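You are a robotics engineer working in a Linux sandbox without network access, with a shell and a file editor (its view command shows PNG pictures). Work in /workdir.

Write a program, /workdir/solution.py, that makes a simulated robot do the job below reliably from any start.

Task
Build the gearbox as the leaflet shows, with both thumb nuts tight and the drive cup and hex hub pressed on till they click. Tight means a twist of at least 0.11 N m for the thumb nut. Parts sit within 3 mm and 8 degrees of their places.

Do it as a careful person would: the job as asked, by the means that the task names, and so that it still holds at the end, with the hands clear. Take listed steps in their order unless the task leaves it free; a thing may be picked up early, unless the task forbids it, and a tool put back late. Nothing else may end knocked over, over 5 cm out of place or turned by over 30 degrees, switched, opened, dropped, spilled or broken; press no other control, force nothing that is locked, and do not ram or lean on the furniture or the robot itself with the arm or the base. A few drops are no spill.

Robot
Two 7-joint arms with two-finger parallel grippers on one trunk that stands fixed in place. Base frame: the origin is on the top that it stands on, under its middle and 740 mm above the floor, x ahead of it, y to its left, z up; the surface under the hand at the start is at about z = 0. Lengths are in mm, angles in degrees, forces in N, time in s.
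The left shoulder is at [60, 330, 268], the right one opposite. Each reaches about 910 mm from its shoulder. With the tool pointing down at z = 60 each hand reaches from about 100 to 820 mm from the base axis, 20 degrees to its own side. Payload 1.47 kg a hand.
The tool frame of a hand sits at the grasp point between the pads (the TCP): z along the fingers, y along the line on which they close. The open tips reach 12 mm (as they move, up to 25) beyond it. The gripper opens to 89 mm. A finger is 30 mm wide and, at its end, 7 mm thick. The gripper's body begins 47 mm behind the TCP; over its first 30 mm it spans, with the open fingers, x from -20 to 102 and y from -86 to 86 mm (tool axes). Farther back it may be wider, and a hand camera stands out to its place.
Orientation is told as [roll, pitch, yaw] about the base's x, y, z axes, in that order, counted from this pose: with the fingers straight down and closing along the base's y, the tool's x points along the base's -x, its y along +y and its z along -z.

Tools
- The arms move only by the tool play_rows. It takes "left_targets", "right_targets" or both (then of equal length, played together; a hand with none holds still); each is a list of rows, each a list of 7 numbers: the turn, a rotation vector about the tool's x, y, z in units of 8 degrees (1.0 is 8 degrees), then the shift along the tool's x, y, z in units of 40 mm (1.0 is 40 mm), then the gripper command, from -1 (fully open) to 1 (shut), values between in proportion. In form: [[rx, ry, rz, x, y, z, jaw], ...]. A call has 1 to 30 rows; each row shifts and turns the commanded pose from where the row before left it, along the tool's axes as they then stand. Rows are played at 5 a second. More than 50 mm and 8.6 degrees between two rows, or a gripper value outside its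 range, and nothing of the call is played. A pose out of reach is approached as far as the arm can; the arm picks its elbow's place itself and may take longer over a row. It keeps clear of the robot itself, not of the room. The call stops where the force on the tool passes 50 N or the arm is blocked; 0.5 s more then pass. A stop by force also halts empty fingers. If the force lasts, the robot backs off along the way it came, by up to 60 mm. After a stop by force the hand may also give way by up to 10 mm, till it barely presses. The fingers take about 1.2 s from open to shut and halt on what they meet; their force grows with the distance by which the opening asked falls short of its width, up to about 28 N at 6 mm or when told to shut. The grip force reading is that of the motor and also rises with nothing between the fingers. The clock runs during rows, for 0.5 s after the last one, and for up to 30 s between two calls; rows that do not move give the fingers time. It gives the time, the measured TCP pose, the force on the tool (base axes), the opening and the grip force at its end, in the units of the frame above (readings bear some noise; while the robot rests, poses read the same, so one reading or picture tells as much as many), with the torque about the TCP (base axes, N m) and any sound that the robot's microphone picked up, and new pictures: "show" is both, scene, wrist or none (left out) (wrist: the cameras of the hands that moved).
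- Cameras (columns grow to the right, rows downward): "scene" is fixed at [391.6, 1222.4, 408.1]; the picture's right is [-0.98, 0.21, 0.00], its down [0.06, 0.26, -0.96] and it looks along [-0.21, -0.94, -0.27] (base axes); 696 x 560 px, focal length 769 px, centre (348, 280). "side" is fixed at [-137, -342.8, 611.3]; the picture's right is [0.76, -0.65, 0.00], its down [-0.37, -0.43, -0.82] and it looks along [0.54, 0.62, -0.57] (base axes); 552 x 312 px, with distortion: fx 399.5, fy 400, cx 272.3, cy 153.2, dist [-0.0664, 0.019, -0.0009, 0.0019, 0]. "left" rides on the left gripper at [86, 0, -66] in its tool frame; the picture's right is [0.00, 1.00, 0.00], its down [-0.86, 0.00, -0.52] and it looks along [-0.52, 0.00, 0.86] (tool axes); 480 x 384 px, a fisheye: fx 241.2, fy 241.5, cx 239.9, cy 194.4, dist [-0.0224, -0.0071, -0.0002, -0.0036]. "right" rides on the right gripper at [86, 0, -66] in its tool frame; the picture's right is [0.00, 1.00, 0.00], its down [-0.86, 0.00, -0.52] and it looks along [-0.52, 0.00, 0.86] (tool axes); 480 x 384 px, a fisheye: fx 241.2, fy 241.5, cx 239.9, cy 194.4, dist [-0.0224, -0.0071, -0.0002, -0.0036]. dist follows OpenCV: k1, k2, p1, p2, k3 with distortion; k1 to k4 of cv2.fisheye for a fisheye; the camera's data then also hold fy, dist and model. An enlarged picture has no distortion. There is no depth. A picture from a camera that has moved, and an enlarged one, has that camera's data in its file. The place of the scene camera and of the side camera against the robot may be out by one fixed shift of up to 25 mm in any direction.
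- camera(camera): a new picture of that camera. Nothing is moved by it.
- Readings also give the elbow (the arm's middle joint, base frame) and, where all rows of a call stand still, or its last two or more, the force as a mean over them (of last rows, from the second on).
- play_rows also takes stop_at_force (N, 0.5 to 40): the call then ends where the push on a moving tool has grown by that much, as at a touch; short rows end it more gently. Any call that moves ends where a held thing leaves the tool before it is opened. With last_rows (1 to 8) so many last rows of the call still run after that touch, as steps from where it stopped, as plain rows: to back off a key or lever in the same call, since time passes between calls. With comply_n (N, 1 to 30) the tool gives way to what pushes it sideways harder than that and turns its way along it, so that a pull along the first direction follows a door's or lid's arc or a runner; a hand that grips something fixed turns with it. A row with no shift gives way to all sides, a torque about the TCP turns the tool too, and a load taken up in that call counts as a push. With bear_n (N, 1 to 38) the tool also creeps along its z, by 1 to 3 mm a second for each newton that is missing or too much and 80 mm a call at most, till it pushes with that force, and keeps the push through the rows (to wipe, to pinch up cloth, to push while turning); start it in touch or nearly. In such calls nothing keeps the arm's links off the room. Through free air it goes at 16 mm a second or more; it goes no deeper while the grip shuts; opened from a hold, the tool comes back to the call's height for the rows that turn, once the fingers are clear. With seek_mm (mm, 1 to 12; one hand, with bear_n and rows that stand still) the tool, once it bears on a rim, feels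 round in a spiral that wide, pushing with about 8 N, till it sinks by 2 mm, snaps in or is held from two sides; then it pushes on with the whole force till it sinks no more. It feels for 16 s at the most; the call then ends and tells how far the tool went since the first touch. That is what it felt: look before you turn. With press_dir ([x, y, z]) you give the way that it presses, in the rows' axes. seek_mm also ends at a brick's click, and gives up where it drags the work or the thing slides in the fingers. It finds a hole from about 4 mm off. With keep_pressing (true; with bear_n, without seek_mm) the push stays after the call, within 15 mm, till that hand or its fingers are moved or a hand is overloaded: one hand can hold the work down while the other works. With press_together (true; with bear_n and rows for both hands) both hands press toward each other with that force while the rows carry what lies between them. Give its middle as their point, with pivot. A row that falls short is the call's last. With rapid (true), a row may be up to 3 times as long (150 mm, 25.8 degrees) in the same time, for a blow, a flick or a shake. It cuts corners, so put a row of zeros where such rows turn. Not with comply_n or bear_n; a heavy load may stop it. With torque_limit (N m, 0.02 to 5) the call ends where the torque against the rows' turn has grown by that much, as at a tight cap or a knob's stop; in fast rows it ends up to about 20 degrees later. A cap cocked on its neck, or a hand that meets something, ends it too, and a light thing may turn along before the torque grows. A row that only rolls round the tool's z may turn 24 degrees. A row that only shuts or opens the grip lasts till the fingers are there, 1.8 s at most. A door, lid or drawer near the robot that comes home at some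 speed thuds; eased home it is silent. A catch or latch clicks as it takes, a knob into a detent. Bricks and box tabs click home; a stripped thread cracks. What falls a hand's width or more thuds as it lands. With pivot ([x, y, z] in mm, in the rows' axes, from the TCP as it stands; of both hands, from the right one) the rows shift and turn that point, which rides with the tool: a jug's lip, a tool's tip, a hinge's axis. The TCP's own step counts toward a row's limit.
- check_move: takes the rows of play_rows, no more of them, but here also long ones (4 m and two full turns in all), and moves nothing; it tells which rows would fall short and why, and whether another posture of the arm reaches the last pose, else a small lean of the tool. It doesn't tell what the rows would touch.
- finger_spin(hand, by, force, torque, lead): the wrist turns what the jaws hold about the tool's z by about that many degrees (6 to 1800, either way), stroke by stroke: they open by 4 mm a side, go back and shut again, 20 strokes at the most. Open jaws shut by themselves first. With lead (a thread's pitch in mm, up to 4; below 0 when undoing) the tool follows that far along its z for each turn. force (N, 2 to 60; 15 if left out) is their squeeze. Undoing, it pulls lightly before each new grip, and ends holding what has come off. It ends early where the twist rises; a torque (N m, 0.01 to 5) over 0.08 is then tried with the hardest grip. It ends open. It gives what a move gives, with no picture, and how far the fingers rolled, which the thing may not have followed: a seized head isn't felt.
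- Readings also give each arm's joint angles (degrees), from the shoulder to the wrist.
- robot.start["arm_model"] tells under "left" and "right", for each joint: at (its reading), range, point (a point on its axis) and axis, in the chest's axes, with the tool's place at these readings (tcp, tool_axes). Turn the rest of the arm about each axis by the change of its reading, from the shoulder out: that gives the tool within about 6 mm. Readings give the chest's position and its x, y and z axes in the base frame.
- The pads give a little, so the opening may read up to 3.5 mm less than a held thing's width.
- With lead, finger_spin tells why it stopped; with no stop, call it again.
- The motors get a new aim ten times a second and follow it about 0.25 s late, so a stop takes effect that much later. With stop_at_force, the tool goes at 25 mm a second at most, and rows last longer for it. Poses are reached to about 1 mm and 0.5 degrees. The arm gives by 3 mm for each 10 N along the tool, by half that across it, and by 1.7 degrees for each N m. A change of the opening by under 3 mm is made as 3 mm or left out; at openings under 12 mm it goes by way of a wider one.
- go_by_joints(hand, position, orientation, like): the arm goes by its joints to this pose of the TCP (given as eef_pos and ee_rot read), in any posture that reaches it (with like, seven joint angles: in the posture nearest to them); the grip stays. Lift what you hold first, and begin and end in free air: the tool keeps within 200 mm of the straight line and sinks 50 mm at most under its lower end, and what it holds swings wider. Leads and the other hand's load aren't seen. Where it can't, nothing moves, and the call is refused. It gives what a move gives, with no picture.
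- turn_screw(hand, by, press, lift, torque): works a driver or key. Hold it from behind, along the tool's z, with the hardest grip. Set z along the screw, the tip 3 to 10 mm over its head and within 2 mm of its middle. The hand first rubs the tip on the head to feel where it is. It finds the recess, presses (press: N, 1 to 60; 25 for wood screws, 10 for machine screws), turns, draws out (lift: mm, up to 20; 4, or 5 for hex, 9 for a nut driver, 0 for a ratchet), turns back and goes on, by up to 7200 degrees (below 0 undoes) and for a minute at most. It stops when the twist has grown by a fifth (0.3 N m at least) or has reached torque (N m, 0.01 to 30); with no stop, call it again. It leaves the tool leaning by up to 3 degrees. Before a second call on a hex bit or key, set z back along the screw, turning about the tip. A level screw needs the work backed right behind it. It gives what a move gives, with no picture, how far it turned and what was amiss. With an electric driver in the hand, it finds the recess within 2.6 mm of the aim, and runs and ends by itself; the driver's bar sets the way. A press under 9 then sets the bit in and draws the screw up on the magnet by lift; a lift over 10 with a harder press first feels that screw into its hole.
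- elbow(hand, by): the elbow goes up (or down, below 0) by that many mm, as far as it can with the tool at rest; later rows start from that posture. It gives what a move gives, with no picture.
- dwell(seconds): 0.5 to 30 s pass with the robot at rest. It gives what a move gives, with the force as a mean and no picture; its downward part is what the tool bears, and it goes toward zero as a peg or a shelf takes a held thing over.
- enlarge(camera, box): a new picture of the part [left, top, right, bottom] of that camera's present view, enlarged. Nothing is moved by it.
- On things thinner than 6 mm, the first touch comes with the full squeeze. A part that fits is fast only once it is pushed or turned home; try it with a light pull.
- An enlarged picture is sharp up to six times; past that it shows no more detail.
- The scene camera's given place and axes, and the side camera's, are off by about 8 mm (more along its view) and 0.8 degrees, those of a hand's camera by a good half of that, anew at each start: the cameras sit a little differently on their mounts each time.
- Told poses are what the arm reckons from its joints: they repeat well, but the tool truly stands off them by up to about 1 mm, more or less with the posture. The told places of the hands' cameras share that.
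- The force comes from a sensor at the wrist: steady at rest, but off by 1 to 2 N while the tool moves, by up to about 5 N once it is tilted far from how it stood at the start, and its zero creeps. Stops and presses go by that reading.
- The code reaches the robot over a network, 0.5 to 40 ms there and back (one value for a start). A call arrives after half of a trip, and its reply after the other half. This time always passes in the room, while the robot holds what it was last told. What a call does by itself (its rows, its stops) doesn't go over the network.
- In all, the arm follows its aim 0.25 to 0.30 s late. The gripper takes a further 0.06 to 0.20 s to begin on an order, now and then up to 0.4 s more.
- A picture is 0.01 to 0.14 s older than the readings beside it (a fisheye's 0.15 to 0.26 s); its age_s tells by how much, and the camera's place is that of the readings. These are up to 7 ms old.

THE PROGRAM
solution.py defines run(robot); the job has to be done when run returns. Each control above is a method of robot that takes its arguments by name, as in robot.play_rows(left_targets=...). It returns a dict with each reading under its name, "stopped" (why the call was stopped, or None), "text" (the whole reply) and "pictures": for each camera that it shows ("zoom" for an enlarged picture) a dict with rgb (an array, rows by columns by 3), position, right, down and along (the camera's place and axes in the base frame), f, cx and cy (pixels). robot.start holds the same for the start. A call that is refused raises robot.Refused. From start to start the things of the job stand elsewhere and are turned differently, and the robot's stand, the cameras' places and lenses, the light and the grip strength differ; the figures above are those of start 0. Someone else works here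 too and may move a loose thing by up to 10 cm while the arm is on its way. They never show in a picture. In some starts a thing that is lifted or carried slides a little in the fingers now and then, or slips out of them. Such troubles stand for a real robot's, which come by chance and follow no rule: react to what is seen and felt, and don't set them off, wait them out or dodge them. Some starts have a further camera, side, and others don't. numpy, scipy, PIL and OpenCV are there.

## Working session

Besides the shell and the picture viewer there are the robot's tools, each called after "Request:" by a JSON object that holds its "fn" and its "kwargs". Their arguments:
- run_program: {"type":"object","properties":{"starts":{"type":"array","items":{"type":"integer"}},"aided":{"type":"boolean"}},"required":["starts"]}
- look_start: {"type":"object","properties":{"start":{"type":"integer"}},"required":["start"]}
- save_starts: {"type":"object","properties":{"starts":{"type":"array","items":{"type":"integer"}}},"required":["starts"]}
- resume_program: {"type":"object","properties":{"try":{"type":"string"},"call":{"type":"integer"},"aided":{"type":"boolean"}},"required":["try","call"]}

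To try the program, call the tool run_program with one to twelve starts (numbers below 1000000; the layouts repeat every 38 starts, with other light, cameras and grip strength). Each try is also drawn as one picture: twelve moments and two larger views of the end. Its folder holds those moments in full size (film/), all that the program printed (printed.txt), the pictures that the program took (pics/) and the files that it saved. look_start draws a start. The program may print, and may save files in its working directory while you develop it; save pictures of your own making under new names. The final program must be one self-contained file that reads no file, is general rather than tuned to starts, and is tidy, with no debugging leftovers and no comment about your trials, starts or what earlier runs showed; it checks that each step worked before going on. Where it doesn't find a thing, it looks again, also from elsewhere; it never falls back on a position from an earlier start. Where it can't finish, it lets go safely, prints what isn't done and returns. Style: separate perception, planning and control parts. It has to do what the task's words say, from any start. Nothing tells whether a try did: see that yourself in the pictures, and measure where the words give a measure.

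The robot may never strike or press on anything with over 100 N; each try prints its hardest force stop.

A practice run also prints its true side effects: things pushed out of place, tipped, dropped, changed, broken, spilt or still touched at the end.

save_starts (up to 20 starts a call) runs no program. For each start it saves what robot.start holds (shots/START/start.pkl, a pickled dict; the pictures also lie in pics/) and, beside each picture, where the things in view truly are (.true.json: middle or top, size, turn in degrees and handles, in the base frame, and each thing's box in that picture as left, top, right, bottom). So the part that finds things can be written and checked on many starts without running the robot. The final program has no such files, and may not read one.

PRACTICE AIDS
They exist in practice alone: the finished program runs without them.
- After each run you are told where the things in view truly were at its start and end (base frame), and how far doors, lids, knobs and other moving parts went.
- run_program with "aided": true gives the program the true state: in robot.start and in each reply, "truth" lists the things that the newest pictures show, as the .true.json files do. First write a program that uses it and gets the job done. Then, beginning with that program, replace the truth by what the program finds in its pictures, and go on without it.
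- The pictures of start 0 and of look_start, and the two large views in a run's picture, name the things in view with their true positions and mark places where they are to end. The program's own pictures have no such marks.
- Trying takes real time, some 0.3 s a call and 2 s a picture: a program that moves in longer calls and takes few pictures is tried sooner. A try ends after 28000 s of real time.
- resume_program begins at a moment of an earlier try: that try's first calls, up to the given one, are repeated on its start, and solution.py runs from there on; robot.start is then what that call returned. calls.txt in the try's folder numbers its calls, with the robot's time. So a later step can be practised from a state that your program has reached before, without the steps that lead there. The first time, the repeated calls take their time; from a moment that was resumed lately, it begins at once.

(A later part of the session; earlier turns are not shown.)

```bash
cd /workdir && cat src/50_arm.py src/27_bench.py
```

```text
# ======================================================================================
# Control: the moves of one arm
# ======================================================================================

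STILL = np.zeros(6)


@dataclass(eq=False)
class Load:
    """The part in a hand."""
    kind: Kind
    model: Kind
    hold: Hold


class Arm:
    """One arm with its last readings. Its aim is the pose that it was last told to take."""

    def __init__(self, robot, hand):
        self.robot, self.hand = robot, hand
        self.kinematics = Kinematics(robot.start["arm_model"][hand], np.array(robot.start["chest position"]))
        self.load, self.working, self.snaps = None, False, 0
        self.read(robot.start)
        self.aim, self.opening = self.tool, self.width
        self.lens = View(robot.camera(camera=hand)["pictures"][hand])
        self.mount = inverse(self.tool) @ self.lens.told

    def read(self, reply):
        self.tool = tool_pose(reply[f"{self.hand}_eef_pos"], reply[f"{self.hand}_ee_rot"])
        self.joints = np.array(reply[f"{self.hand}_joint angles"], float)
        self.width = reply[f"{self.hand}_grip_width"]
        self.twist = reply[f"{self.hand}_ft_torque"][2]
        self.snaps += bool(re.search(r"heard:.*(snap|click)", reply["text"]))

    # ---- its shape ----

    @property
    def eye(self):
        return (self.tool @ self.mount)[:3, 3]

    def balls(self):
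        """The hand with its load, in the tool's frame."""
        balls = hand_balls(round(self.width))
        if not self.load:
            return balls
        hull = self.load.model.plain.hull
        points = apply(inverse(self.load.hold.tool), hull[::len(hull) // 90 + 1])
        return balls + Balls(points, np.ones(len(points)), np.full(len(points), 2.0))

    def body(self):
        return self.kinematics.body(self.joints, self.tool, self.width)

    def shapes(self):
        """The fingers and the load, as shapes with their poses."""
        load = [(self.load.model.plain, self.tool @ inverse(self.load.hold.tool))] if self.load else []
        return fingers(self.tool, self.width) + load

    # ---- calls ----

    def call(self, control, **arguments):
        """Makes one call, and tells whether the force or twist asked for ended it."""
        try:
            reply = control(**arguments)
        except self.robot.Refused as refusal:
            raise Balked(f"a move of the {self.hand} arm was refused: {refusal}",
                         self.hand, self.aim, arguments.get("like")) from None
        self.read(reply)
        stopped = reply["stopped"] or ""
        if self.load and ("left the tool" in stopped or not self.grips(self.load.hold.width)):
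            lost, self.load = Lost(f"the {self.load.kind.name} left the fingers", self.tool[:3, 3] * (1, 1, 0)), None
            self.rest()
            self.aim = self.tool
            raise lost
        if stopped:
            self.aim = self.tool
        if stopped and "asked" not in stopped:
            raise Balked(stopped, self.hand, self.tool)
        return bool(stopped)

    def play(self, steps, openings=None, **options):
        """Plays steps, each a shift and a rotation vector; tells whether a touch ended them."""
        jaws = np.clip(1 - 2 * np.array(openings or [self.opening] * len(steps)) / OPEN, -1, 1)
        rows = np.c_[np.array(steps)[:, 3:] / 8, np.array(steps)[:, :3] / 40, jaws].tolist()
        for first in range(0, len(steps), 30):
            if self.call(self.robot.play_rows, **{f"{self.hand}_targets": rows[first:first + 30]}, **options):
                return True
            self.aim = reduce(np.matmul, map(nudge, steps[first:first + 30]), self.aim)
        return False

    def rest(self):
        self.call(self.robot.dwell, seconds=0.5)

    def grips(self, width):
        return width - 4.5 < self.width < width + 2.5

    def set_fingers(self, opening):
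        """Opens the fingers to this width; at 0 they shut on what is between them."""
        if abs(opening - self.opening) > 1:
            self.opening = opening
            self.play([STILL])

    # ---- moves ----

    def move(self, *tools, step=40.0, settle=False, **options):
        """Goes straight from each of these poses to the next; tells whether a touch ended it."""
        steps = [each for start, goal in itertools.pairwise((self.aim, *tools)) for each in steps_to(start, goal, step)]
        touched = self.play(steps + [STILL] * 2 * settle, **options)
        if not touched and not is_near(self.tool, self.aim, 5, 3):
            self.aim = self.tool
            raise Balked(f"the {self.hand} arm fell short", self.hand, tools[-1])
        return touched

    def follow(self, route):
        """Goes through these postures, and comes to rest at the last."""
        for posture in route:
            if is_near(self.tool, posture.tool, 100, 20) and np.abs(posture.joints - self.joints).max() < 25:
                self.move(posture.tool, step=25)
            else:
                self.swing(posture)
        self.rest()

    def swing(self, posture):
        legs = int(np.abs(posture.joints - self.joints)[:4].max() / 80) + 1
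        joints = np.linspace(self.joints, posture.joints, legs + 1)[1:]
        for like, tool in zip(joints, [*self.kinematics.forward(joints)[0][:-1], posture.tool]):
            self.call(self.robot.go_by_joints, hand=self.hand, position=tool[:3, 3].tolist(),
                      orientation=orientation_of(tool).tolist(), like=like.tolist())
            self.aim = tool

    def rise(self, height):
        if not is_near(self.tool, self.aim, 3, 2):
            self.aim = self.tool
        self.move(shift(z=height) @ self.aim, step=20, settle=True)

    def stroke(self, angle, opening, **options):
        """Turns a nut by this angle and goes back for a new grip; tells whether its twist ended that."""
        forth = rolls(angle, 23.9)
        return self.play(forth + [STILL] + [-step for step in forth] + [STILL],
                         [0] * len(forth) + [opening] * (len(forth) + 1) + [0], **options)

    def bear(self, force):
        """Pushes along the tool with this force for a moment."""
        self.play([STILL] * 8, bear_n=force)

    def let_up(self):
        """Rises out of a push, after which the aim may lie deeper than the tool got."""
        self.play([np.array([0, 0, -12.0, 0, 0, 0])] * 5 + [STILL] * 2)
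        self.aim = self.tool


def steps_to(start, goal, step):
    """Equal steps along the straight way between two poses."""
    motion = six_of(inverse(start) @ goal)
    count = int(max(np.linalg.norm(motion[:3]) / step, np.linalg.norm(motion[3:]) / 7)) + 1
    poses = [nudge(motion * k / count) for k in range(count + 1)]
    return [six_of(inverse(a) @ b) for a, b in itertools.pairwise(poses)]


def rolls(angle, step):
    """Equal steps round the tool's own axis that follow a nut's thread."""
    count = int(abs(angle) / step) + 1
    return [np.array([0, 0, NUT_PITCH / 360, 0, 0, 1]) * angle / count] * count


def is_near(a, b, length, angle):
    apart = six_of(inverse(a) @ b)
    return np.linalg.norm(apart[:3]) < length and np.linalg.norm(apart[3:]) < angle


SURE, CERTAIN = 0.4, 0.56


@dataclass(eq=False)
class Thing:
    """A loose thing on the bench, and how well it matched the picture in which it was found."""
    kind: Kind
    pose: np.ndarray
    score: float = 1.0


class Bench:
    """What is known of the bench: the loose things, the leaflets, and what is built on the base."""

    def __init__(self):
        self.things, self.ghosts, self.leaflets = [], [], []
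        self.built = {}
        self.assembly = BASE
        self.span = None

    @property
    def base(self):
        return next(iter(self.all(BASE)), None)

    def all(self, kind):
        return [thing for thing in self.things if thing.kind is kind]

    def model(self, kind):
        """The kind as it now looks: the base bears what is built on it."""
        return self.assembly if kind is BASE else kind

    def heart(self, thing):
        return apply(thing.pose, self.model(thing.kind).heart)

    def missing(self, kind):
        return kind.count - len(self.all(kind)) - sum(seat.kind is kind for seat in self.built)

    def build(self, seat, height):
        """Notes the height of the foot of the part in this seat, or with None that it is empty."""
        self.built = {other: z for other, z in {**self.built, seat: height}.items() if z is not None}
        stack = self.stack()
        self.assembly = replace(BASE, shape=stack, plain=stack, colour=(COVER if LID in self.built else BASE).colour)

    def adopt(self, seat):
        """Notes a loose part as built in if it already stands in this seat, and tells whether one does."""
        for thing in self.all(seat.kind):
            found = inverse(self.base.pose @ seat.pose(0)) @ thing.pose
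            if np.hypot(*found[:2, 3]) < 2 and seat.home - 8 < found[2, 3] < seat.highest and tilt_of(found) < 6:
                self.things.remove(thing)
                self.build(seat, seat.home)
                return True
        return False

    def stack(self, without=None):
        """The shape of the base with the parts on it; those that can lean or turn are not drawn."""
        left_out = [without] + LOWER_BEARINGS * (LID in self.built)
        return Stack([(BASE.shape, np.zeros(3), True)]
                     + [(seat.kind.plain, seat.pose(z)[:3, 3], seat.kind in (BEARING, COVER))
                        for seat, z in self.built.items() if seat not in left_out])

    def note_span(self):
        """Notes the stretch of the bench that the kit takes up."""
        ys = [self.heart(thing)[1] for thing in self.things] + list(self.span or ())
        self.span = (min(ys), max(ys))

    def supports(self, kind, eye, point):
        """The heights on which a part that is seen along this line may rest."""
        if kind is BASE or not kind.sections:
            return [0.0]
        heights, floor = {0.0, RACK_SHOULDER * (kind is BEARING)}, 0.0
        for thing in self.things:
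            if not thing.kind.round and thing.kind is not kind and tilt_of(thing.pose) < 5:
                for solid in self.model(thing.kind).plain.solids:
                    inset = solid.inset(apply(inverse(thing.pose), on_ray(eye, point, solid.top + 5)))
                    if solid.radius > 5.5 and inset > -6:
                        heights.add(solid.top)
                        floor = max(floor, solid.top * (inset > 10))
        heights = {height for height in heights if height >= floor}
        for seat in SEATS if self.base else ():
            place = (self.base.pose @ seat.pose())[:3, 3]
            if seat.kind is kind and distance(on_ray(eye, point, seat.home + kind.heart[2]), place) < 12 + kind.heart[2]:
                heights.add(seat.home)
        return sorted(heights, reverse=True)

    def misfit(self, kind, where):
        """How far a part at this pose would stick into something else, or float above everything."""
        points = apply(where, kind.flesh)
        return abs(np.max([-points[:, 2]] + [self.model(thing.kind).plain.depth(apply(inverse(thing.pose), points))
                                             for thing in self.things if thing.kind is not kind]))

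    def note(self, thing):
        """Notes a thing that was seen, unless it is known. Where one proved false, it takes a better match."""
        def are_there(things):
            return sum(other.kind is thing.kind and distance(self.heart(other), self.heart(thing)) < thing.kind.shape.size
                       for other in things)

        built = [Thing(seat.kind, self.base.pose @ seat.pose(z)) for seat, z in self.built.items() if self.base]
        needed = min(SURE + 0.06 * are_there(self.ghosts), CERTAIN)
        if self.missing(thing.kind) and not are_there(self.things + built) and thing.score > needed:
            self.things.append(thing)

    def forget(self, thing):
        self.things.remove(thing)
        self.ghosts.append(thing)

    def near(self, thing, kinds):
        """The other things of these kinds that stand close to a thing."""
        hull = apply(thing.pose, thing.kind.plain.hull)
        return [other for other in self.things if other.kind in kinds and other is not thing
                and Obstacle(other.kind.plain, other.pose).gap(hull, np.inf).min() < 25]

    def loose(self, without=None):
        return [Obstacle(self.model(thing.kind).plain, thing.pose, 0.0 if thing.kind is BASE else 1.0)
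                for thing in self.things if thing is not without]

    def furniture(self):
        return [Obstacle(LEAFLET, leaflet, 6.0) for leaflet in self.leaflets] + TRUNK

    def unknown(self):
        """The room that the hands keep out of, since no picture has shown it to be empty."""
        far = 1500.0
        low, high = self.span or ((self.heart(self.base)[1] + way * 60 for way in (-1, 1)) if self.base else (0, 0))
        blocks = [((-far, high + 110, 0), (far, far, 145)), ((-far, -far, 0), (far, low - 160, 145)),
                  ((-far, -far, 0), (far, min(-455, low - 450), far)), ((735, -far, 0), (far, far, far))]
        if not self.span:
            blocks.append(((-far, -far, 0), (far, far, 70 if self.base else 145)))
        if not self.leaflets:
            blocks.append(((425, -far, 0), (far, far, 280)))
        return [Obstacle(Block(*corners)) for corners in blocks]
```

```bash
cd /workdir && cat src/60_job.py
```

```text
# ======================================================================================
# The job
# ======================================================================================

GROPES = ((), polygon(4, 1.3), polygon(6, 2.2))


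class Job:
    """Builds the gearbox step by step, and checks each step before it goes on."""

    def __init__(self, robot):
        self.bench = Bench()
        self.arms = {hand: Arm(robot, hand) for hand in HANDS}
        self.eyes = Eyes(robot, self.arms, self.bench)
        self.planner = Planner(self.arms, self.bench)
        self.lost_near = None
        self.steps = [("find the kit", self.survey), ("bring the base within both hands' reach", self.place_base)]
        for seat in SEATS:
            self.steps.append((f"fit the {seat.name}", partial(self.install, seat)))
            if seat in NUTS:
                self.steps.append((f"tighten the {seat.name}", partial(self.tighten, seat)))
            if seat in CAPS:
                self.steps.append((f"press the {seat.name} home", partial(self.press, seat)))

    def run(self):
        while self.steps and self.attempt(*self.steps[0]):
            del self.steps[0]
        self.attempt("take the hands away", self.withdraw)
        print("Not done: " + "; ".join(name for name, _ in self.steps) if self.steps else "The gearbox is built.")

    def attempt(self, name, step):
        """Tries a step till it has worked, and learns from each try that has not."""
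        self.planner.forgive()
        for _ in range(14):
            try:
                self.free_hands()
                if step():
                    return True
            except Failed as failure:
                print(f"{name}: {failure}")
                self.lost_near = failure.near if isinstance(failure, Lost) else None
                if isinstance(failure, Balked):
                    self.planner.shun(failure.hand, failure.tool, failure.joints)
        return False

    # ---- getting about ----

    def go(self, hand, posture, alone=True):
        if alone:
            self.park(other_hand(hand))
        if not is_near(self.arms[hand].tool, posture.tool, 1.5, 1):
            route = self.planner.route(hand, posture)
            if not route:
                raise Balked(f"there is no free route for the {hand} arm", hand, posture.tool)
            self.arms[hand].follow(route)

    def park(self, hand):
        self.go(hand, self.planner.parking(hand), alone=False)

    def free_hands(self):
        """Lets go of whatever a step that went wrong has left in the hands, and lifts them."""
        for arm in sorted(self.arms.values(), key=lambda arm: -arm.tool[2, 3]):
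            if arm.load:
                self.set_down(arm)
            elif arm.working:
                arm.set_fingers(max(arm.opening, min(arm.width + 7, OPEN), 16))
                arm.working = False
                arm.rise(LIFT)

    def withdraw(self):
        for hand in HANDS:
            self.park(hand)
        return True

    # ---- finding things ----

    def survey(self):
        for arm in sorted(self.arms.values(), key=lambda arm: abs(arm.tool[1, 3])):
            if not self.bench.base:
                arm.rise(max(0, 370 - arm.tool[2, 3]))
                self.go(arm.hand, self.planner.overview(arm.hand), alone=False)
        for hand in HANDS:
            if not self.bench.base:
                self.eyes.find_leaflets(hand)
        for hand in HANDS:
            self.eyes.search(hand, [BASE])
        self.find(BASE)
        for hand in sorted(HANDS, key=lambda hand: -self.planner.base_distance(hand)):
            if self.planner.base_distance(hand) < 620:
                self.calibrate(hand)
        if not self.eyes.corrections:
            raise Failed("neither camera gets near the base")
        for hand in sorted(self.eyes.corrections, key=self.planner.base_distance):
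            if any(map(self.bench.missing, KINDS)):
                self.go(hand, self.planner.overview(hand))
                self.eyes.find_leaflets(hand)
                self.eyes.search(hand, KINDS)
        self.bench.note_span()
        self.look_round(KINDS, 6)
        return True

    def calibrate(self, hand):
        """Works out how the hand's camera sits on its mount, from three views of the base."""
        sightings, eyes = [], []
        for reach in (270, 185, 225, 250, 205):
            _, posture = self.planner.lookout([hand], self.bench.heart(self.bench.base), reach, eyes)
            if posture and len(sightings) < 3:
                self.go(hand, posture)
                eyes.append(self.arms[hand].eye)
                sightings += filter(None, [self.eyes.sight_base(hand)])
        if len(sightings) >= 2:
            self.eyes.calibrate(hand, sightings)
            self.planner.hands = list(self.eyes.corrections)
        elif len(eyes) >= 3:
            self.bench.things.remove(self.bench.base)
            raise Failed("the base is not where it was seen")

    def find(self, kind):
        """Makes sure that the place of a part of this kind is known."""
        self.look_round([kind], 14)
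        if not self.bench.all(kind):
            raise Failed(f"the {kind.name} is nowhere to be seen")

    def look_round(self, kinds, most):
        """Looks for what is missing of these kinds from one place after another."""
        hands = [arm.hand for arm in self.arms.values() if arm.load] or self.planner.hands
        eyes = []
        for count, (target, reach) in enumerate(self.planner.search_targets(self.lost_near)[:most]):
            if not any(map(self.bench.missing, kinds)):
                break
            hand, posture = self.planner.lookout(hands, target, reach, eyes)
            if posture:
                self.go(hand, posture)
                eyes.append(self.arms[hand].eye)
                self.eyes.search(hand, kinds, askew=count > 0 and len(kinds) == 1)
                if self.bench.span:
                    self.bench.note_span()

    # ---- carrying parts ----

    def take(self, kind, choose):
        """Takes a part of this kind in the way that choose picks, after a close look; gives the arm."""
        self.find(kind)
        things, seen_by = self.bench.all(kind), None
        for _ in range(5):
            transfer = choose(things)
            if not transfer:
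                self.free(things[0])
                raise Lost(f"the {kind.name} was hemmed in", self.bench.heart(things[0]))
            arm, things = self.arms[transfer.take.hand], [transfer.thing]
            if arm is seen_by and is_near(arm.tool, transfer.take.above.tool, 25, 20):
                break
            arm.set_fingers(transfer.take.opening)
            self.go(arm.hand, transfer.take.above)
            self.examine(arm.hand, transfer.thing)
            seen_by = arm
        else:
            raise Failed(f"the {kind.name} looks different each time")
        self.close_on(transfer.take, transfer.hold.width, f"the {kind.name}")
        hold = replace(transfer.hold, tool=transfer.hold.tool @ inverse(transfer.take.at.tool) @ arm.tool)
        arm.load, arm.working = Load(kind, self.bench.model(kind), hold), False
        self.bench.things.remove(transfer.thing)
        arm.rise(LIFT)
        return arm

    def examine(self, hand, thing):
        for rack in self.bench.near(thing, (BEARING_RACK, GEAR_RACK)):
            self.eyes.check_rack(hand, rack)
        self.eyes.check(hand, thing)

    def free(self, thing):
        """Has another look at a part that the fingers cannot get round, and then makes room round it."""
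        before = thing.pose
        hand, posture = self.planner.lookout(self.planner.hands, self.bench.heart(thing), 200,
                                             [arm.eye for arm in self.arms.values()])
        if posture:
            self.go(hand, posture)
            self.examine(hand, thing)
        if distance(before[:3, 3], thing.pose[:3, 3]) > 3:
            return
        if not any(map(self.shove, [thing] + self.bench.near(thing, (COVER, BASE)))):
            raise Failed(f"neither hand can get at the {thing.kind.name}")

    def shove(self, thing):
        """Slides a thing away from its neighbours with the shut fingers, and tells whether there was a way."""
        stop, push = self.planner.shove(thing)
        if stop:
            arm = self.arms[stop.hand]
            arm.set_fingers(0)
            self.go(arm.hand, stop.above)
            arm.working = True
            if not arm.move(stop.above.tool, stop.at.tool, step=5, stop_at_force=5):
                arm.move(push @ stop.at.tool, step=5, stop_at_force=6)
                thing.pose = arm.tool @ inverse(stop.at.tool) @ pose(-6 * unit(push[:3, 3])) @ thing.pose
            back = pose(-5 * unit(push[:3, 3])) @ arm.aim
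            arm.move(back, shift(z=LIFT) @ back, step=20, settle=True)
            arm.working = False
            self.eyes.check(arm.hand, thing)
        return bool(stop)

    def close_on(self, stop, width, what):
        """Comes down to a stop and shuts the fingers on something of this width."""
        arm = self.arms[stop.hand]
        arm.set_fingers(stop.opening)
        arm.working = True
        arm.move(stop.above.tool, stop.at.tool, step=5, stop_at_force=5)
        if not is_near(arm.tool, stop.at.tool, 2.5, 2):
            raise Balked(f"the fingers met something on the way to {what}", stop.hand, stop.at.tool)
        arm.set_fingers(0)
        if not arm.grips(width):
            raise Balked(f"the fingers shut to {arm.width} mm on {what}", stop.hand, stop.at.tool)

    def check_load(self, arm):
        """Measures how the part lies in the fingers."""
        seen = self.eyes.check_load(arm.hand)
        if seen is None:
            raise Failed(f"the {arm.load.kind.name} does not show in the fingers")
        arm.load.hold = replace(arm.load.hold, tool=inverse(seen) @ arm.tool)

    def let_go(self, arm, opening):
        arm.load, arm.working = None, True
        arm.set_fingers(opening)
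        arm.rise(LIFT)
        arm.working = False

    def set_down(self, arm, goals=NO_POSES):
        """Sets the part in the hand down, on its way to these poses."""
        load = arm.load
        stop = self.planner.way_down(arm.hand, load, goals)
        self.go(arm.hand, stop.above)
        arm.move(stop.above.tool, shift(z=8) @ stop.at.tool, step=5, stop_at_force=4)
        arm.move(shift(z=-2) @ stop.at.tool, step=2, stop_at_force=3)
        self.bench.things.append(Thing(load.kind, arm.tool @ inverse(load.hold.tool)))
        self.let_go(arm, stop.opening)

    def place_base(self):
        """Moves the base if the hands cannot both work on the thumb nuts where it stands."""
        self.find(BASE)
        if not self.planner.can_tighten(self.bench.base.pose):
            places = self.planner.better_places()
            arm = self.take(BASE, partial(self.planner.way_to, places))
            self.set_down(arm, places)
            self.eyes.check(arm.hand, self.bench.base)
            for hand in (arm.hand, other_hand(arm.hand)):
                self.calibrate(hand)
            return False
        for hand in set(HANDS) - set(self.eyes.corrections):
            self.calibrate(hand)
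        return len(self.eyes.corrections) == len(HANDS)

    # ---- fitting parts ----

    def install(self, seat):
        """Brings a part to its seat; where one grip will not do, sets it down on the way."""
        self.find(BASE)
        if seat in self.bench.built:
            return self.inspect(seat)
        self.find(seat.kind)
        if self.bench.adopt(seat):
            return self.inspect(seat)
        arm = self.take(seat.kind, partial(self.planner.way_to, self.planner.seat_goals(seat)))
        for asides in GROPES:
            stop = self.line_up(arm, seat)
            if not stop:
                break
            if self.lower(arm, seat, stop, asides):
                self.bench.build(seat, seat.home)
                self.let_go(arm, stop.opening)
                return self.inspect(seat, arm.hand)
            print(f"the {seat.name} did not go in")
            self.planner.shun(arm.hand, stop.at.tool)
            arm.move(stop.above.tool, step=20, settle=True)
        self.set_down(arm, self.planner.seat_goals(seat))
        return False

    def line_up(self, arm, seat):
        """Measures the part and its seat from close above; gives the stop, or None if there is none."""
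        def plan():
            return self.planner.nearest(self.planner.leaves(arm.hand, arm.load.hold, self.planner.seat_goals(seat)))

        stop = plan()
        for _ in range(4):
            if not stop:
                break
            self.go(arm.hand, self.planner.vantage(stop, 70 * (seat is LID)))
            self.check_load(arm)
            try:
                self.eyes.check(arm.hand, self.bench.base)
            except Lost as lost:
                self.lost_near = lost.near
                self.find(BASE)
                stop = plan()
                continue
            earlier, stop = stop, plan()
            if stop and is_near(earlier.above.tool, stop.above.tool, 20, 16):
                return stop
        return None

    def lower(self, arm, seat, stop, asides):
        """Lowers the part into its seat, or else this far beside it; tells whether it went in far enough."""
        def tool_at(height, aside=(0, 0)):
            return shift(*aside, height - seat.enough - 1) @ stop.at.tool

        if not is_near(arm.tool, stop.above.tool, 20, 16):
            arm.move(stop.above.tool, step=20)
        arm.move(stop.above.tool, tool_at(seat.meet + 3), step=5, stop_at_force=seat.force)
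        for aside in ((0, 0), *asides):
            if any(aside):
                arm.move(tool_at(seat.meet + 3, aside), step=5)
            for harder in (1, 1.5, 2)[:2 if any(aside) else 3]:
                arm.move(tool_at(seat.lowest, aside), step=2, stop_at_force=harder * seat.force)
                if arm.tool[2, 3] < tool_at(seat.enough)[2, 3]:
                    return True
        return False

    def inspect(self, seat, hand=None):
        """Looks whether the part stands in its seat, if need be from other sides."""
        eyes = []
        for _ in range(3):
            if not hand:
                place = apply(self.bench.base.pose, seat.pose()[:3, 3])
                hand, posture = self.planner.lookout(HANDS, place, 190, eyes)
                if not posture:
                    break
                self.go(hand, posture)
            self.eyes.check(hand, self.bench.base)
            height = self.eyes.seated_height(hand, seat)
            if height is not None and height < seat.highest:
                if seat in NUTS + CAPS:
                    self.bench.build(seat, height)
                return True
            eyes.append(self.arms[hand].eye)
            hand = None
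        self.bench.build(seat, None)
        raise Lost(f"the {seat.name} does not stand in its place", self.bench.heart(self.bench.base))

    # ---- the thumb nuts ----

    def tighten(self, seat):
        """One hand holds the gearbox by its other end while the other turns the nut down."""
        self.find(BASE)
        if seat not in self.bench.built:
            return self.install(seat) and False
        plan = self.planner.tightening(seat, self.bench.base.pose, self.bench.built)
        if not plan:
            return self.place_base() and False
        holder, spinner = self.arms[plan.holder.hand], self.arms[plan.spinner.hand]
        before = self.bench.base.pose
        holder.set_fingers(plan.holder.opening)
        self.go(holder.hand, plan.holder.above)
        self.eyes.check(holder.hand, self.bench.base)
        if not is_near(before, self.bench.base.pose, 4, 3):
            return False
        self.close_on(carried(plan.holder, before, self.bench.base.pose), plan.width, "the gearbox")
        spinner.set_fingers(NUT_OPENING)
        self.go(spinner.hand, plan.spinner.above, alone=False)
        self.eyes.check(spinner.hand, self.bench.base)
        start = plan.spinner.at.tool.copy()
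        start[:2, 3] = apply(self.bench.base.pose, (seat.x, 0, NUT_GRIP_HEIGHT))[:2]
        stop = replace(plan.spinner, at=Posture(start, plan.spinner.at.joints),
                       above=Posture(shift(z=LIFT) @ start, plan.spinner.above.joints))
        self.run_down(stop, plan.arc)
        self.bench.build(seat, NUT_SEATED)
        self.let_go(spinner, NUT_OPENING)
        self.park(spinner.hand)
        self.let_go(holder, plan.holder.opening)
        return self.inspect(seat, holder.hand) and self.bench.built[seat] < NUT_SEATED + 1.5

    def run_down(self, stop, arc):
        """Turns a nut in quick strokes till it bears, and then slowly till it is tight."""
        arm = self.arms[stop.hand]
        self.close_on(stop, NUT_WIDTH, "the thumb nut")
        for _ in range(int(3600 / arc)):
            if arm.stroke(arc, NUT_OPENING, torque_limit=0.1) and self.nip_up(stop, arc):
                return
            if not arm.grips(NUT_WIDTH):
                raise Failed(f"the fingers shut to {arm.width} mm on the thumb nut")
        raise Failed("the nut turns on and on")

    def nip_up(self, stop, arc):
        """Turns a nut by small steps till it has twice resisted enough; gives up if it still runs freely."""
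        arm, twists = self.arms[stop.hand], []
        for surplus in (1.28, 1.2, 1.12):
            zero = self.grip_anew(stop, arc)
            for _ in range(7):
                arm.play(rolls(8, 4.1) + [STILL])
                twists.append(arm.twist - zero)
                if sum(twist >= surplus * NUT_TWIST for twist in twists) >= 2:
                    return True
            if max(twists) < 0.4 * NUT_TWIST:
                self.grip_anew(stop, arc)
                return False
        raise Failed(f"the fingers slip on the nut at {max(twists):.2f} N m")

    def grip_anew(self, stop, arc):
        """Goes back to the start of a stroke and grips the nut; gives the twist that the empty hand reads."""
        arm = self.arms[stop.hand]
        arm.set_fingers(NUT_OPENING)
        zero = arm.twist
        turned = wrap(heading((inverse(stop.at.tool) @ arm.aim)[:, 0]) - arc / 2) + arc / 2
        arm.play(rolls(-turned, 23.9))
        arm.move(stop.at.tool)
        zero = (zero + arm.twist) / 2
        arm.set_fingers(0)
        return zero

    # ---- the drive cup and the hex hub ----

    def press(self, seat):
        """Presses a cap down its shaft with the shut fingertips, till it clicks."""
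        self.find(BASE)
        if seat not in self.bench.built:
            return self.install(seat) and False
        stop = self.planner.pressing(seat)
        arm = self.arms[stop.hand]
        arm.set_fingers(0)
        self.go(arm.hand, stop.above)
        self.eyes.check(arm.hand, self.bench.base)
        stop = self.planner.pressing(seat)
        if stop.hand != arm.hand or not is_near(arm.tool, stop.above.tool, 20, 16):
            return False
        snaps, arm.working = arm.snaps, True
        if not arm.move(stop.above.tool, shift(z=15) @ stop.at.tool, step=5, stop_at_force=4):
            arm.move(shift(z=-1) @ stop.at.tool, step=2, stop_at_force=4)
        for force in (15, 25, 35):
            if arm.snaps == snaps:
                arm.bear(force)
        foot = arm.tool[2, 3] - tip_reach(0) - seat.kind.shape.hull[:, 2].max()
        arm.let_up()
        arm.working = False
        arm.set_fingers(40)
        self.bench.build(seat, max(foot, CAP_PRESSED))
        return self.inspect(seat, arm.hand) and abs(foot - CAP_PRESSED) < (2.2 if arm.snaps > snaps else 1.3)


def carried(stop, before, now):
    """The stop, moved along with a thing that has gone from one pose to another."""
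    motion = now @ inverse(before)
    return replace(stop, at=Posture(motion @ stop.at.tool, stop.at.joints),
                   above=Posture(motion @ stop.above.tool, stop.above.joints))


def run(robot):
    Job(robot).run()
```

```bash
cd /workdir && cat src/15_kit.py src/30_eyes.py
```

```text
@dataclass(frozen=True)
class Colour:
    """Ranges of hue (degrees), saturation, and brightness against the bench around."""
    hue: tuple
    saturation: tuple
    brightness: tuple

    def likeness(self, rgb, around):
        """From 0 to 1: how well each pixel has this colour, given the grey of the bench around it."""
        def within(values, bounds, softness):
            return np.clip(1 + np.minimum(values - bounds[0], bounds[1] - values) / softness, 0, 1)

        hue, saturation, _ = cv2.split(cv2.cvtColor(rgb / 255, cv2.COLOR_RGB2HSV))
        middle = np.mean(self.hue)
        return (within(middle + wrap(hue - middle), self.hue, 10) * within(saturation, self.saturation, 0.1)
                * within(rgb.mean(axis=2) / (around + 0.5), self.brightness, 0.25))


@dataclass(frozen=True)
class Section:
    """A stretch of a part that can be gripped, with the heights and yaws that the pads may have."""
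    foot: float
    top: float
    width: float
    heights: tuple
    cost: float = 0.0
    x: float = 0.0
    yaws: tuple = (0,)


@dataclass(frozen=True, eq=False)
class Kind:
    """A kind of part.

    plain is its shape without fine detail. It looks the same after a turn by period, and if it
    is round, its turn does not matter. rests are the tilts at which it can lie on a flat top.
    """
    name: str
    colour: Colour
    shape: Shape
    plain: Shape
    period: float = 0.0
    round: bool = True
    rests: tuple = (0,)
    sections: tuple = ()
    count: int = 1

    @cached_property
    def heart(self):
        """The middle of its wide pieces, where its colour shows most."""
        solids = self.plain.solids
        return np.average([(*solid.at, (solid.foot + solid.top) / 2) for solid in solids], axis=0,
                          weights=[solid.radius ** 4 * (solid.top - solid.foot) for solid in solids])

    @cached_property
    def flesh(self):
        """Points on it and inside it."""
        return np.vstack([self.heart + (self.plain.hull - self.heart) * scale
                          for scale in ((1, 1, 1), (0.5, 0.5, 1), (0.5, 0.5, 0))])

    def resting(self, tilt, yaw, heart):
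        """Its pose at this tilt and yaw, on the level and with its heart above this point."""
        turned = turn("yz", (tilt, yaw))
        lowest = apply(turned, self.shape.hull)[:, 2].min()
        return pose(np.subtract(heart, np.r_[apply(turned, self.heart)[:2], lowest])) @ turned


def gear(name, colour, length, wheels, rests, sections):
    core = [Column(4, 0, length, (1, 1)), Column(6, 6.5, 27.1)]
    shape = Shape(core + [Column(toothed(teeth), foot, top) for teeth, foot, top in wheels])
    plain = Shape(core + [Column(0.625 * teeth + 0.7, foot, top) for teeth, foot, top in wheels])
    return Kind(name, colour, shape, plain, 360 / wheels[0][0], rests=rests, sections=sections)


def simple(name, colour, shape, **more):
    return Kind(name, colour, shape, shape, **more)


IN, MIDDLE, OUT = AXES = (-31.25, 0.0, 31.25)
STUDS = (-60.0, 66.1)
PEGS = [(x, y) for x in (-42, 0, 42) for y in (-21, 21)]
RACK_SHOULDER = 13.0
LOBES = [(-50.95, 18.1), (0.1, 28.15), (31.3, 29.15), (58.4, 17.0)]
OUTLINE = hull_of([(x, 0, radius) for x, radius in LOBES])
ORANGE = Colour((6, 28), (0.55, 1), (1.2, 9))

BASE = simple(
    "base", Colour((165, 225), (0.05, 0.3), (1.35, 9)),
    Shape([Column(OUTLINE, 0, 10, (0, 0.5))]
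          + [Column(2.45, 10, 53.9, (0, 0.95), (x, 0)) for x in STUDS],
          [Column(11.16, 5, 10, (0, 0.8), (x, 0)) for x in AXES]),
    round=False, sections=(Section(0, 10, 57.5, (6.5,), 0, 15, (0, 180)),
                           *(Section(10, 53, 4.9, (24,), 3, x, range(0, 360, 20)) for x in STUDS)))
COVER = simple(
    "cover", Colour((185, 225), (0.6, 1), (0.8, 9)),
    Shape([Column(OUTLINE, 0, 33, (0, 0.5))],
          [Column(11.2, 27.6, 33, (0, 0.8), (x, 0)) for x in AXES]
          + [Column(5.1, 25.2, 27.7, at=(x, 0)) for x in AXES]
          + [Column(2.8, 25.2, 33, (0, 0.85), (x, 0)) for x in STUDS]
          + [Column(hull_of([(x, 0, radius - 3) for x, radius in LOBES]), -0.01, 25.21)]),
    round=False, sections=(Section(0, 33, 57.5, (20,), 0, 15, (0, 180)),))
BEARING = simple(
    "bearing", Colour((-25, 35), (0.1, 0.55), (1.2, 9)),
    Shape([Column(11, 0, 7, (0.5, 0.5))], [Column(4, 0, 7, (0.7, 0.7))],
          [ring(radius, z) for radius in (6.25, 9.35) for z in (0, 7)]),
    rests=(0, 90), sections=(Section(0, 7, 22, (7,)),), count=6)
INPUT = gear("input gear", Colour((42, 70), (0.45, 1), (0.8, 9)), 55, [(16, 8.4, 16.4)],
             (0, 101), (Section(28, 55, 8, (44, 36)), Section(17, 27, 12, (22.5,), 0.5)))
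CLUSTER = gear("cluster gear", Colour((0, 360), (0, 0.17), (1.4, 9)), 42,
               [(34, 8.4, 16.4), (14, 16.4, 25.4)], (0, 26, 127),
               (Section(28, 42, 8, (34, 38)), Section(8.4, 16.4, 43, (12.4,), 2.0)))
OUTPUT = gear("output gear", Colour((115, 162), (0.45, 1), (0.8, 9)), 55, [(36, 17.4, 25.4)],
              (0, 40, 125), (Section(28, 55, 8, (44, 36)), Section(17.4, 25.4, 45.5, (21.4,), 2.0)))
NUT = simple(
    "thumb nut", Colour((35, 65), (0.35, 0.9), (1.1, 9)),
    Shape([Column(5.3, 0, 4), Column(8.65, 4, 13, (0.2, 0.45))], [Column(2.8, 0, 13, (0.5, 0.5))]),
    rests=(0, 180, 90), sections=(Section(4, 13, 17.7, (9, 6.5, 4)),), count=2)
CUP_GROOVES = [ring(7.9, z) for z in (16.4, 19.7)]
CUP = Kind(
    "drive cup", Colour((-28, 2), (0.55, 1), (0.5, 9)),
    Shape([Column(7.9, 0, 26, (0.3, 0.3))],
          [Column(4.14, 0, 12, (0.9, 0)), Column(box(9, 2.15), 19.9, 26.01)],
          CUP_GROOVES + [upright_line(corner, 20, 26) for corner in box(7.6, 2.15)]),
    Shape([Column(7.9, 0, 26, (0.3, 0.3))], [Column(4.14, 0, 12, (0.9, 0))], CUP_GROOVES),
    180, rests=(0, 90, 180), sections=(Section(0, 26, 15.8, (19, 13, 8)),))
HUB = simple(
    "hex hub", Colour((0, 360), (0, 1), (0, 0.6)),
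    Shape([Column(7.9, 0, 16, (0.3, 0)), Column(polygon(6, 9.75)[::-1, ::-1], 16, 24, (0.5, 0.5))],
          [Column(4.14, 0, 12, (0.9, 0))]),
    period=60, rests=(0, 88, 180),
    sections=(Section(16, 24, 19.3, (19,)), Section(0, 16, 15.8, (8,), 1.0)))
BEARING_RACK = simple(
    "bearing rack", ORANGE,
    Shape([Column(rounded_box(61, 40, 7.5), 0, 6, (0, 0.5))]
          + [Column(7, 6, RACK_SHOULDER, at=peg, drawn=False) for peg in PEGS]
          + [Column(3.5, RACK_SHOULDER, 17, at=peg, drawn=False) for peg in PEGS]),
    period=180, round=False)
GEAR_RACK = simple("gear rack", ORANGE, Shape([Column(rounded_box(82, 25, 7.5), 0, 11, (0, 0.5))]),
                   period=180, round=False)
KINDS = (COVER, BASE, BEARING_RACK, GEAR_RACK, OUTPUT, CLUSTER, INPUT, CUP, NUT, HUB, BEARING)


@dataclass(frozen=True)
class Seat:
    """A part's place on the base, with the heights of its foot on the way in.

    The part may first touch at meet. The hand lowers it toward lowest, till it pushes with
    force, and may let go once it is under enough. Left alone, it then stays at home.
    """
    name: str
    kind: Kind
    x: float
    meet: float
    enough: float
    lowest: float
    home: float
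    force: float = 4.0

    @property
    def highest(self):
        """The height above which a part has not gone in: nuts and caps are still to be driven down."""
        return self.meet - 2 if self.kind in (NUT, CUP, HUB) else self.home + 2.2

    def pose(self, height=None):
        return shift(self.x, 0, self.home if height is None else height)


AXIS_NAMES = dict(zip(AXES, ("IN", "middle", "OUT")))
LOWER_BEARINGS = [Seat(f"{AXIS_NAMES[x]} bearing in the base", BEARING, x, 10, 8.8, 5.5, 5) for x in AXES]
GEARS = [Seat(kind.name, kind, x, 12, 8, 5, 5.5) for kind, x in zip((INPUT, CLUSTER, OUTPUT), AXES)]
LID = Seat("cover", COVER, 0, 35.5, 13, 9.5, 10, 6.0)
NUTS = [Seat(f"{end} thumb nut", NUT, x, 54, 51.5, 47, 47.6, 3.0) for end, x in zip(("IN", "OUT"), STUDS)]
UPPER_BEARINGS = [Seat(f"{AXIS_NAMES[x]} bearing in the cover", BEARING, x, 47.5 if x == MIDDLE else 60.5,
                       41.8, 38.5, 37.6) for x in AXES]
CAPS = [Seat(kind.name, kind, x, 60.5, 56, 50, 51, 6.0) for kind, x in ((CUP, IN), (HUB, OUT))]
SEATS = LOWER_BEARINGS + GEARS + [LID] + NUTS + UPPER_BEARINGS + CAPS
NUT_WIDTH, NUT_SEATED, NUT_PITCH, NUT_TWIST = 17.7, 43.0, 0.8, 0.11
CAP_PRESSED = 44.6

LEAFLET_WIDTH = 420.0
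LEAFLET = Shape([Column([(0, 0), (196, 0), (196, 150), (140, 268), (132, 268)],
                        -LEAFLET_WIDTH / 2, LEAFLET_WIDTH / 2)])


RESTING = Doubt((4, 4, 0.7), (1, 1, 6))
UNMOVED = Doubt((1.5, 1.5, 0.5), (0.4, 0.4, 2))
ROUGH = Doubt((5, 5, 4), (1.5, 1.5, 6))
ASKEW = Doubt((5, 5, 5), (10, 10, 10))


def in_the_way(obstacles, eye, points):
    """For each point, whether any of these obstacles stands between it and the eye."""
    along = np.linspace(45, np.linalg.norm(points - eye, axis=1) - 10, 80, axis=1)
    samples = eye + unit(points - eye)[:, None] * along[..., None]
    return np.any([(obstacle.gap(samples, 3) < 3).any(axis=1) for obstacle in obstacles], axis=0)


def guesses_along(kind, eye, point, support, attitudes):
    """Poses in which a part rests at this height, with its heart on the line from the eye to a point."""
    guesses = []
    for tilt, yaw in attitudes:
        resting = kind.resting(tilt, yaw, support * UP)
        heart = apply(resting, kind.heart)
        guesses.append(pose(on_ray(eye, point, heart[2]) - heart) @ resting)
    return guesses


def same_spin(kind, found, guess):
    """The found pose, of a round part turned about its axis to be most like the guess."""
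    if not kind.round:
        return found
    return pose(found[:3, 3], turn_onto(guess[:3, 2], found[:3, 2]) @ guess[:3, :3])


def likeliest(kind, seen, guess, eye):
    """The pose of a part in the fingers, from where it is seen and where it was gripped.

    A picture tells the distance of a small part poorly, and a part slides down rather than aside.
    """
    middle = apply(guess, kind.shape.middle)
    offset, ray = apply(seen, kind.shape.middle) - middle, unit(middle - eye)
    slide = (0.3 + np.linalg.norm(offset) / 10) ** 2 * np.eye(3) + 3.0 ** 2 * np.outer(UP, UP)
    blur = 0.3 ** 2 * np.eye(3) + 1.5 ** 2 * np.outer(ray, ray)
    return pose(slide @ np.linalg.solve(slide + blur, offset) - offset) @ seen


def camera_correction(sightings):
    """How a camera sits off its told place, from views of one thing that stands level on the bench.

    Each sighting is the told pose of the camera, and the thing's pose in the camera's frame.
    """
    seen = sightings[0][0] @ sightings[0][1]
    level = shift(*seen[:2, 3]) @ turn("z", heading(seen[:3, 0]))

    def misses(x):
        thing = level @ nudge(x[6:])
        return np.concatenate(
            [six_of(inverse(thing) @ told @ nudge(x[:6]) @ local) / (0.3, 0.3, 0.7, 0.9, 0.9, 0.2)
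             for told, local in sightings] + [x / (4, 4, 7, 0.25, 0.25, 0.3, 99, 99, 0.4, 0.1, 0.1, 99)])

    best = least_squares(misses, np.zeros(12))
    return nudge(best.x[:6]), level @ nudge(best.x[6:]), float(np.abs(best.fun).max())


class Eyes:
    """The cameras on the hands. What they see is noted on the bench."""

    def __init__(self, robot, arms, bench):
        self.robot, self.arms, self.bench = robot, arms, bench
        self.corrections = {}

    def view(self, hand, picture):
        return View(picture, self.corrections.get(hand, np.eye(4)))

    def wide(self, hand):
        return self.view(hand, self.robot.camera(camera=hand)["pictures"][hand])

    def close(self, hand, point, radius):
        """An enlarged view of what lies within this radius of a point."""
        arm = self.arms[hand]
        local = apply(inverse(arm.tool @ arm.mount @ self.corrections.get(hand, np.eye(4))), point)
        middle, half = arm.lens.pixels(local), arm.lens.focal[0] * radius / np.linalg.norm(local)
        if not arm.lens.inside(middle, -half / 2):
            raise Failed(f"the {hand} camera does not look that way")
        box = np.clip([middle - half, middle + half], 0, (arm.lens.width, arm.lens.height))
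        return self.view(hand, self.robot.enlarge(camera=hand, box=box.ravel().tolist())["pictures"]["zoom"])

    def blockers(self, view, point, radius, but=None):
        """The fingers, and the known things that may hide part of what lies round this point."""
        shapes = [each for arm in self.arms.values() for each in arm.shapes()]
        shapes += [(self.bench.model(thing.kind).plain, thing.pose) for thing in self.bench.things if thing is not but]
        way = unit(point - view.eye)
        return [(shape, where) for shape, where in shapes
                if np.linalg.norm(np.cross(apply(where, shape.middle) - view.eye, way)) < shape.size + radius]

    def doubt(self, hand):
        return RESTING if hand in self.corrections else ROUGH

    # ---- finding things ----

    def find_leaflets(self, hand):
        view = self.wide(hand)
        for leaflet in Chart(view).leaflets():
            same = [distance(leaflet[:3, 3], other[:3, 3]) < LEAFLET_WIDTH / 2 for other in self.bench.leaflets]
            if not any(same):
                self.bench.leaflets.append(leaflet)
            elif abs(leaflet[1, 3] - view.eye[1]) < 290:
                self.bench.leaflets[same.index(True)] = leaflet

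    def search(self, hand, kinds, askew=False):
        """Looks from where the hand stands for what is missing of these kinds."""
        chart = Chart(self.wide(hand))
        for kind in kinds:
            doubtful = []
            for spot in self.open_spots(chart, kind)[:self.bench.missing(kind) + 3]:
                if self.bench.missing(kind):
                    alike = [other for other in KINDS if other.colour is kind.colour and self.bench.missing(other)]
                    thing = self.identify(hand, alike, on_ray(chart.eye, spot, 10.0), askew)
                    (self.bench.note if thing.score > CERTAIN else doubtful.append)(thing)
            for thing in sorted(doubtful, key=lambda thing: -thing.score):
                self.bench.note(thing)

    def open_spots(self, chart, kind):
        """The chart's spots for this kind that are not accounted for by anything known."""
        spots = chart.spots(self.bench.model(kind)) if self.bench.missing(kind) else np.empty((0, 3))
        if self.bench.base or self.bench.span:
            low, high = self.bench.span or [self.bench.heart(self.bench.base)[1] + way * 350 for way in (-1, 1)]
            spots = spots[(spots[:, 1] > low - 250) & (spots[:, 1] < high + 200)]
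        known = [Obstacle(thing.kind.plain, thing.pose, -2.0) for thing in self.bench.things
                 if thing.kind.round or thing.kind.colour is kind.colour]
        known += [Obstacle(kind.plain, self.bench.base.pose @ seat.pose(z)) for seat, z in self.bench.built.items()
                  if seat.kind is kind and self.bench.base]
        robot = [each for arm in self.arms.values() for each in (arm.body(), arm.kinematics.stand)]
        spots = spots[:60]
        return spots[~in_the_way(known + robot + self.bench.furniture(), chart.eye, spots)] if len(spots) else spots

    def identify(self, hand, kinds, point, askew):
        """The thing of one of these kinds that best matches what shows near a point."""
        size = max(self.bench.model(kind).shape.size for kind in kinds)
        reach = 9 + size / 4 + 9 * (hand not in self.corrections)
        radius = max(62, 1.15 * size + reach)
        view = self.close(hand, point, radius)
        blockers = self.blockers(view, point, radius)
        things = []
        for kind in kinds:
            model = self.bench.model(kind)
            fit = self.fit_resting(hand, view, kind, point, reach, orientations(model, model.rests), blockers)
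            if fit.score < SURE and askew:
                fit = best_of([fit, self.fit_askew(view, kind, point, reach, blockers)])
            if fit.score > 0.7 * SURE:
                again = recognise(view, model, [fit.pose], reach / 2, self.doubt(hand), blockers)
                fit = best_of([fit, self.weighed(view, kind, again)])
            fit = self.maybe_askew(view, model, fit, blockers)
            things.append(Thing(kind, fit.pose, fit.score))
        return best_of(things)

    def weighed(self, view, kind, fit):
        """The fit, marked down if a small part cannot rest there or does not show its colour there."""
        if not kind.round:
            return fit
        off_colour = fit.score < CERTAIN and colour_share(view, kind, fit.pose) < 0.4
        return Fit(fit.pose, fit.score / (1 + off_colour) - 0.02 * np.clip(self.bench.misfit(kind, fit.pose) - 1, 0, 5))

    def fit_resting(self, hand, view, kind, point, reach, attitudes, blockers):
        if hand not in self.corrections and len(attitudes) < 10:
            supports = (-7.0, 0.0, 7.0)
        else:
            supports = self.bench.supports(kind, view.eye, point)
        return self.fit_on(supports, view, kind, point, reach, attitudes, self.doubt(hand), blockers)

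    def fit_askew(self, view, kind, point, reach, blockers):
        attitudes = list(itertools.product(range(12, 180 if kind.round else 40, 15), range(0, 360, 18)))
        supports = self.bench.supports(kind, view.eye, point)[:2]
        return self.fit_on(supports, view, kind, point, reach, attitudes, ASKEW, blockers)

    def fit_on(self, supports, view, kind, point, reach, attitudes, doubt, blockers):
        """The best fit of a part that rests at one of these heights, with one of these tilts and yaws."""
        model = self.bench.model(kind)
        fits = [recognise(view, model, guesses_along(model, view.eye, point, support, attitudes), reach, doubt, blockers)
                for support in supports]
        return best_of([self.weighed(view, kind, fit) for fit in fits])

    @staticmethod
    def maybe_askew(view, model, fit, blockers):
        """The fit, or one that is free to lean and to lie higher if that is clearly better."""
        if fit.score < 0.5 * SURE:
            return fit
        free = fit_shape(view, model.shape, fit.pose, ASKEW, blockers, model.round)
        return free if free.score > fit.score + 0.08 else fit

    # ---- measuring known things ----

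    def measure(self, hand, thing):
        """Gives a close view of a known thing, and the best fit near its noted pose."""
        model, heart = self.bench.model(thing.kind), self.bench.heart(thing)
        radius = max(50, model.shape.size + 15)
        view = self.close(hand, heart, radius)
        blockers = self.blockers(view, heart, radius, thing)
        axis = thing.pose[:3, 2 if model.round else 0]
        tilt = min(model.rests, key=lambda rest: abs(rest - tilt_of(thing.pose)))
        attitudes = [(tilt, heading(axis) + off) for off in ((0, -5, 5) if tilt % 180 or not model.round else (0,))]
        fit = self.fit_resting(hand, view, thing.kind, heart, 16 if thing.kind is BASE else 12, attitudes, blockers)
        if thing.kind is BASE and hand in self.corrections:
            level = model.resting(0, heading(axis), heart * (1, 1, 0))
            unmoved = fit_shape(view, model.shape, level, UNMOVED, blockers)
            fit = unmoved if unmoved.score > fit.score - 0.02 else fit
        if fit.score < SURE or abs(tilt - tilt_of(thing.pose)) > 4:
            fit = best_of([fit, recognise(view, model, [thing.pose], 12, ASKEW, blockers)])
        return view, self.maybe_askew(view, model, fit, blockers)

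    def confirm(self, hand, thing):
        """Notes where a known thing now stands, and tells whether it shows near its noted pose."""
        _, fit = self.measure(hand, thing)
        moved = distance(apply(fit.pose, self.bench.model(thing.kind).heart), self.bench.heart(thing))
        if fit.score > SURE and moved > 7:
            thing.pose = fit.pose
            _, fit = self.measure(hand, thing)
        if fit.score > SURE:
            thing.pose = fit.pose
        return fit.score > SURE

    def check(self, hand, thing):
        """Makes sure where a known thing stands. If it has gone, looks round for it."""
        if not self.confirm(hand, thing):
            self.bench.forget(thing)
            self.search(hand, [thing.kind])
            raise Lost(f"the {thing.kind.name} is not where it was", self.bench.heart(thing))

    def check_rack(self, hand, rack):
        """Notes where a rack now stands, if it shows anywhere."""
        if not self.confirm(hand, rack):
            self.bench.things.remove(rack)
            self.search(hand, [rack.kind])
            if self.bench.missing(rack.kind):
                self.bench.things.append(rack)

    def check_load(self, hand):
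        """Gives the pose in which the part lies in the fingers, or None if it does not show there."""
        arm = self.arms[hand]
        model, hold = arm.load.model, arm.load.hold
        guess = arm.tool @ inverse(hold.tool)
        view = self.close(hand, apply(guess, model.shape.middle), max(42, model.shape.size + 10))
        blockers = fingers(arm.tool, hold.width)
        pads = arm.tool @ shift(z=tip_reach(hold.width) - 6)
        across = arm.tool[:3, 1]
        upward = unit(np.cross(across, apply(guess, model.shape.middle) - view.eye))
        doubt = Doubt((1.5, 1, 1.5), (0.7, 3, 0.7), np.column_stack([upward, across, np.cross(upward, across)]))
        fits = []
        for swings, slides in (((0,), (0,)), (range(-36, 37, 6), (0, 6)), (range(-72, 73, 8), (3, 12))):
            if best_of(fits + [Fit(guess, 0.0)]).score < CERTAIN:
                fits += [recognise(view, model, [shift(z=-slide) @ pads @ turn("y", swing) @ inverse(pads) @ guess
                                                 for swing in swings], 4 + 2 * (len(swings) > 1), doubt, blockers)
                         for slide in slides]
        fit = fits[0] if fits[0].score > best_of(fits).score - 0.04 else best_of(fits)
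        return likeliest(model, same_spin(model, fit.pose, guess), guess, view.eye) if fit.score > SURE else None

    def seated_height(self, hand, seat):
        """The height at which the part that is noted in this seat stands there, or None if it doesn't."""
        base, noted = self.bench.base, self.bench.built[seat]
        guess = base.pose @ seat.pose(noted)
        middle = apply(guess, seat.kind.shape.middle)
        view = self.close(hand, middle, max(45, seat.kind.shape.size + 12))
        blockers = self.blockers(view, middle, 20, base) + [(self.bench.stack(without=seat), base.pose)]
        across = unit(np.cross(middle - view.eye, UP))
        sliding = Doubt((3, 0.6, 0.3), (3, 1.5, 1.5), np.column_stack([UP, across, np.cross(UP, across)]))
        fit = recognise(view, seat.kind, [guess], 7, sliding, blockers)
        found = inverse(base.pose) @ fit.pose
        centred = np.hypot(*(apply(found, seat.kind.heart) - apply(seat.pose(), seat.kind.heart))[:2]) < 2.0
        return found[2, 3] if fit.score > 0.8 * SURE and centred and tilt_of(found) < 6 else None

    # ---- the cameras' own places ----

    def sight_base(self, hand):
        """One sighting of the base: the view, the fitted pose, and what may hide a part of it."""
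        view, fit = self.measure(hand, self.bench.base)
        return (view, fit.pose, self.blockers(view, fit.pose[:3, 3], 80, self.bench.base)) if fit.score > SURE else None

    def calibrate(self, hand, sightings):
        """Works out how the camera sits on its mount, and where the base stands."""
        views, poses, blockers = zip(*sightings)
        for _ in range(3):
            fits = [recognise(view, self.bench.assembly, [guess], 3, ROUGH, hiding)
                    for view, guess, hiding in zip(views, poses, blockers)]
            correction, base, miss = camera_correction([(view.told, inverse(view.pose) @ fit.pose)
                                                        for view, fit in zip(views, fits)])
            poses = [base] * len(views)
            for view in views:
                view.pose = view.told @ correction
        if miss > 5:
            raise Lost("the views of the base do not agree", base[:3, 3])
        self.corrections[hand], self.bench.base.pose = correction, base
```

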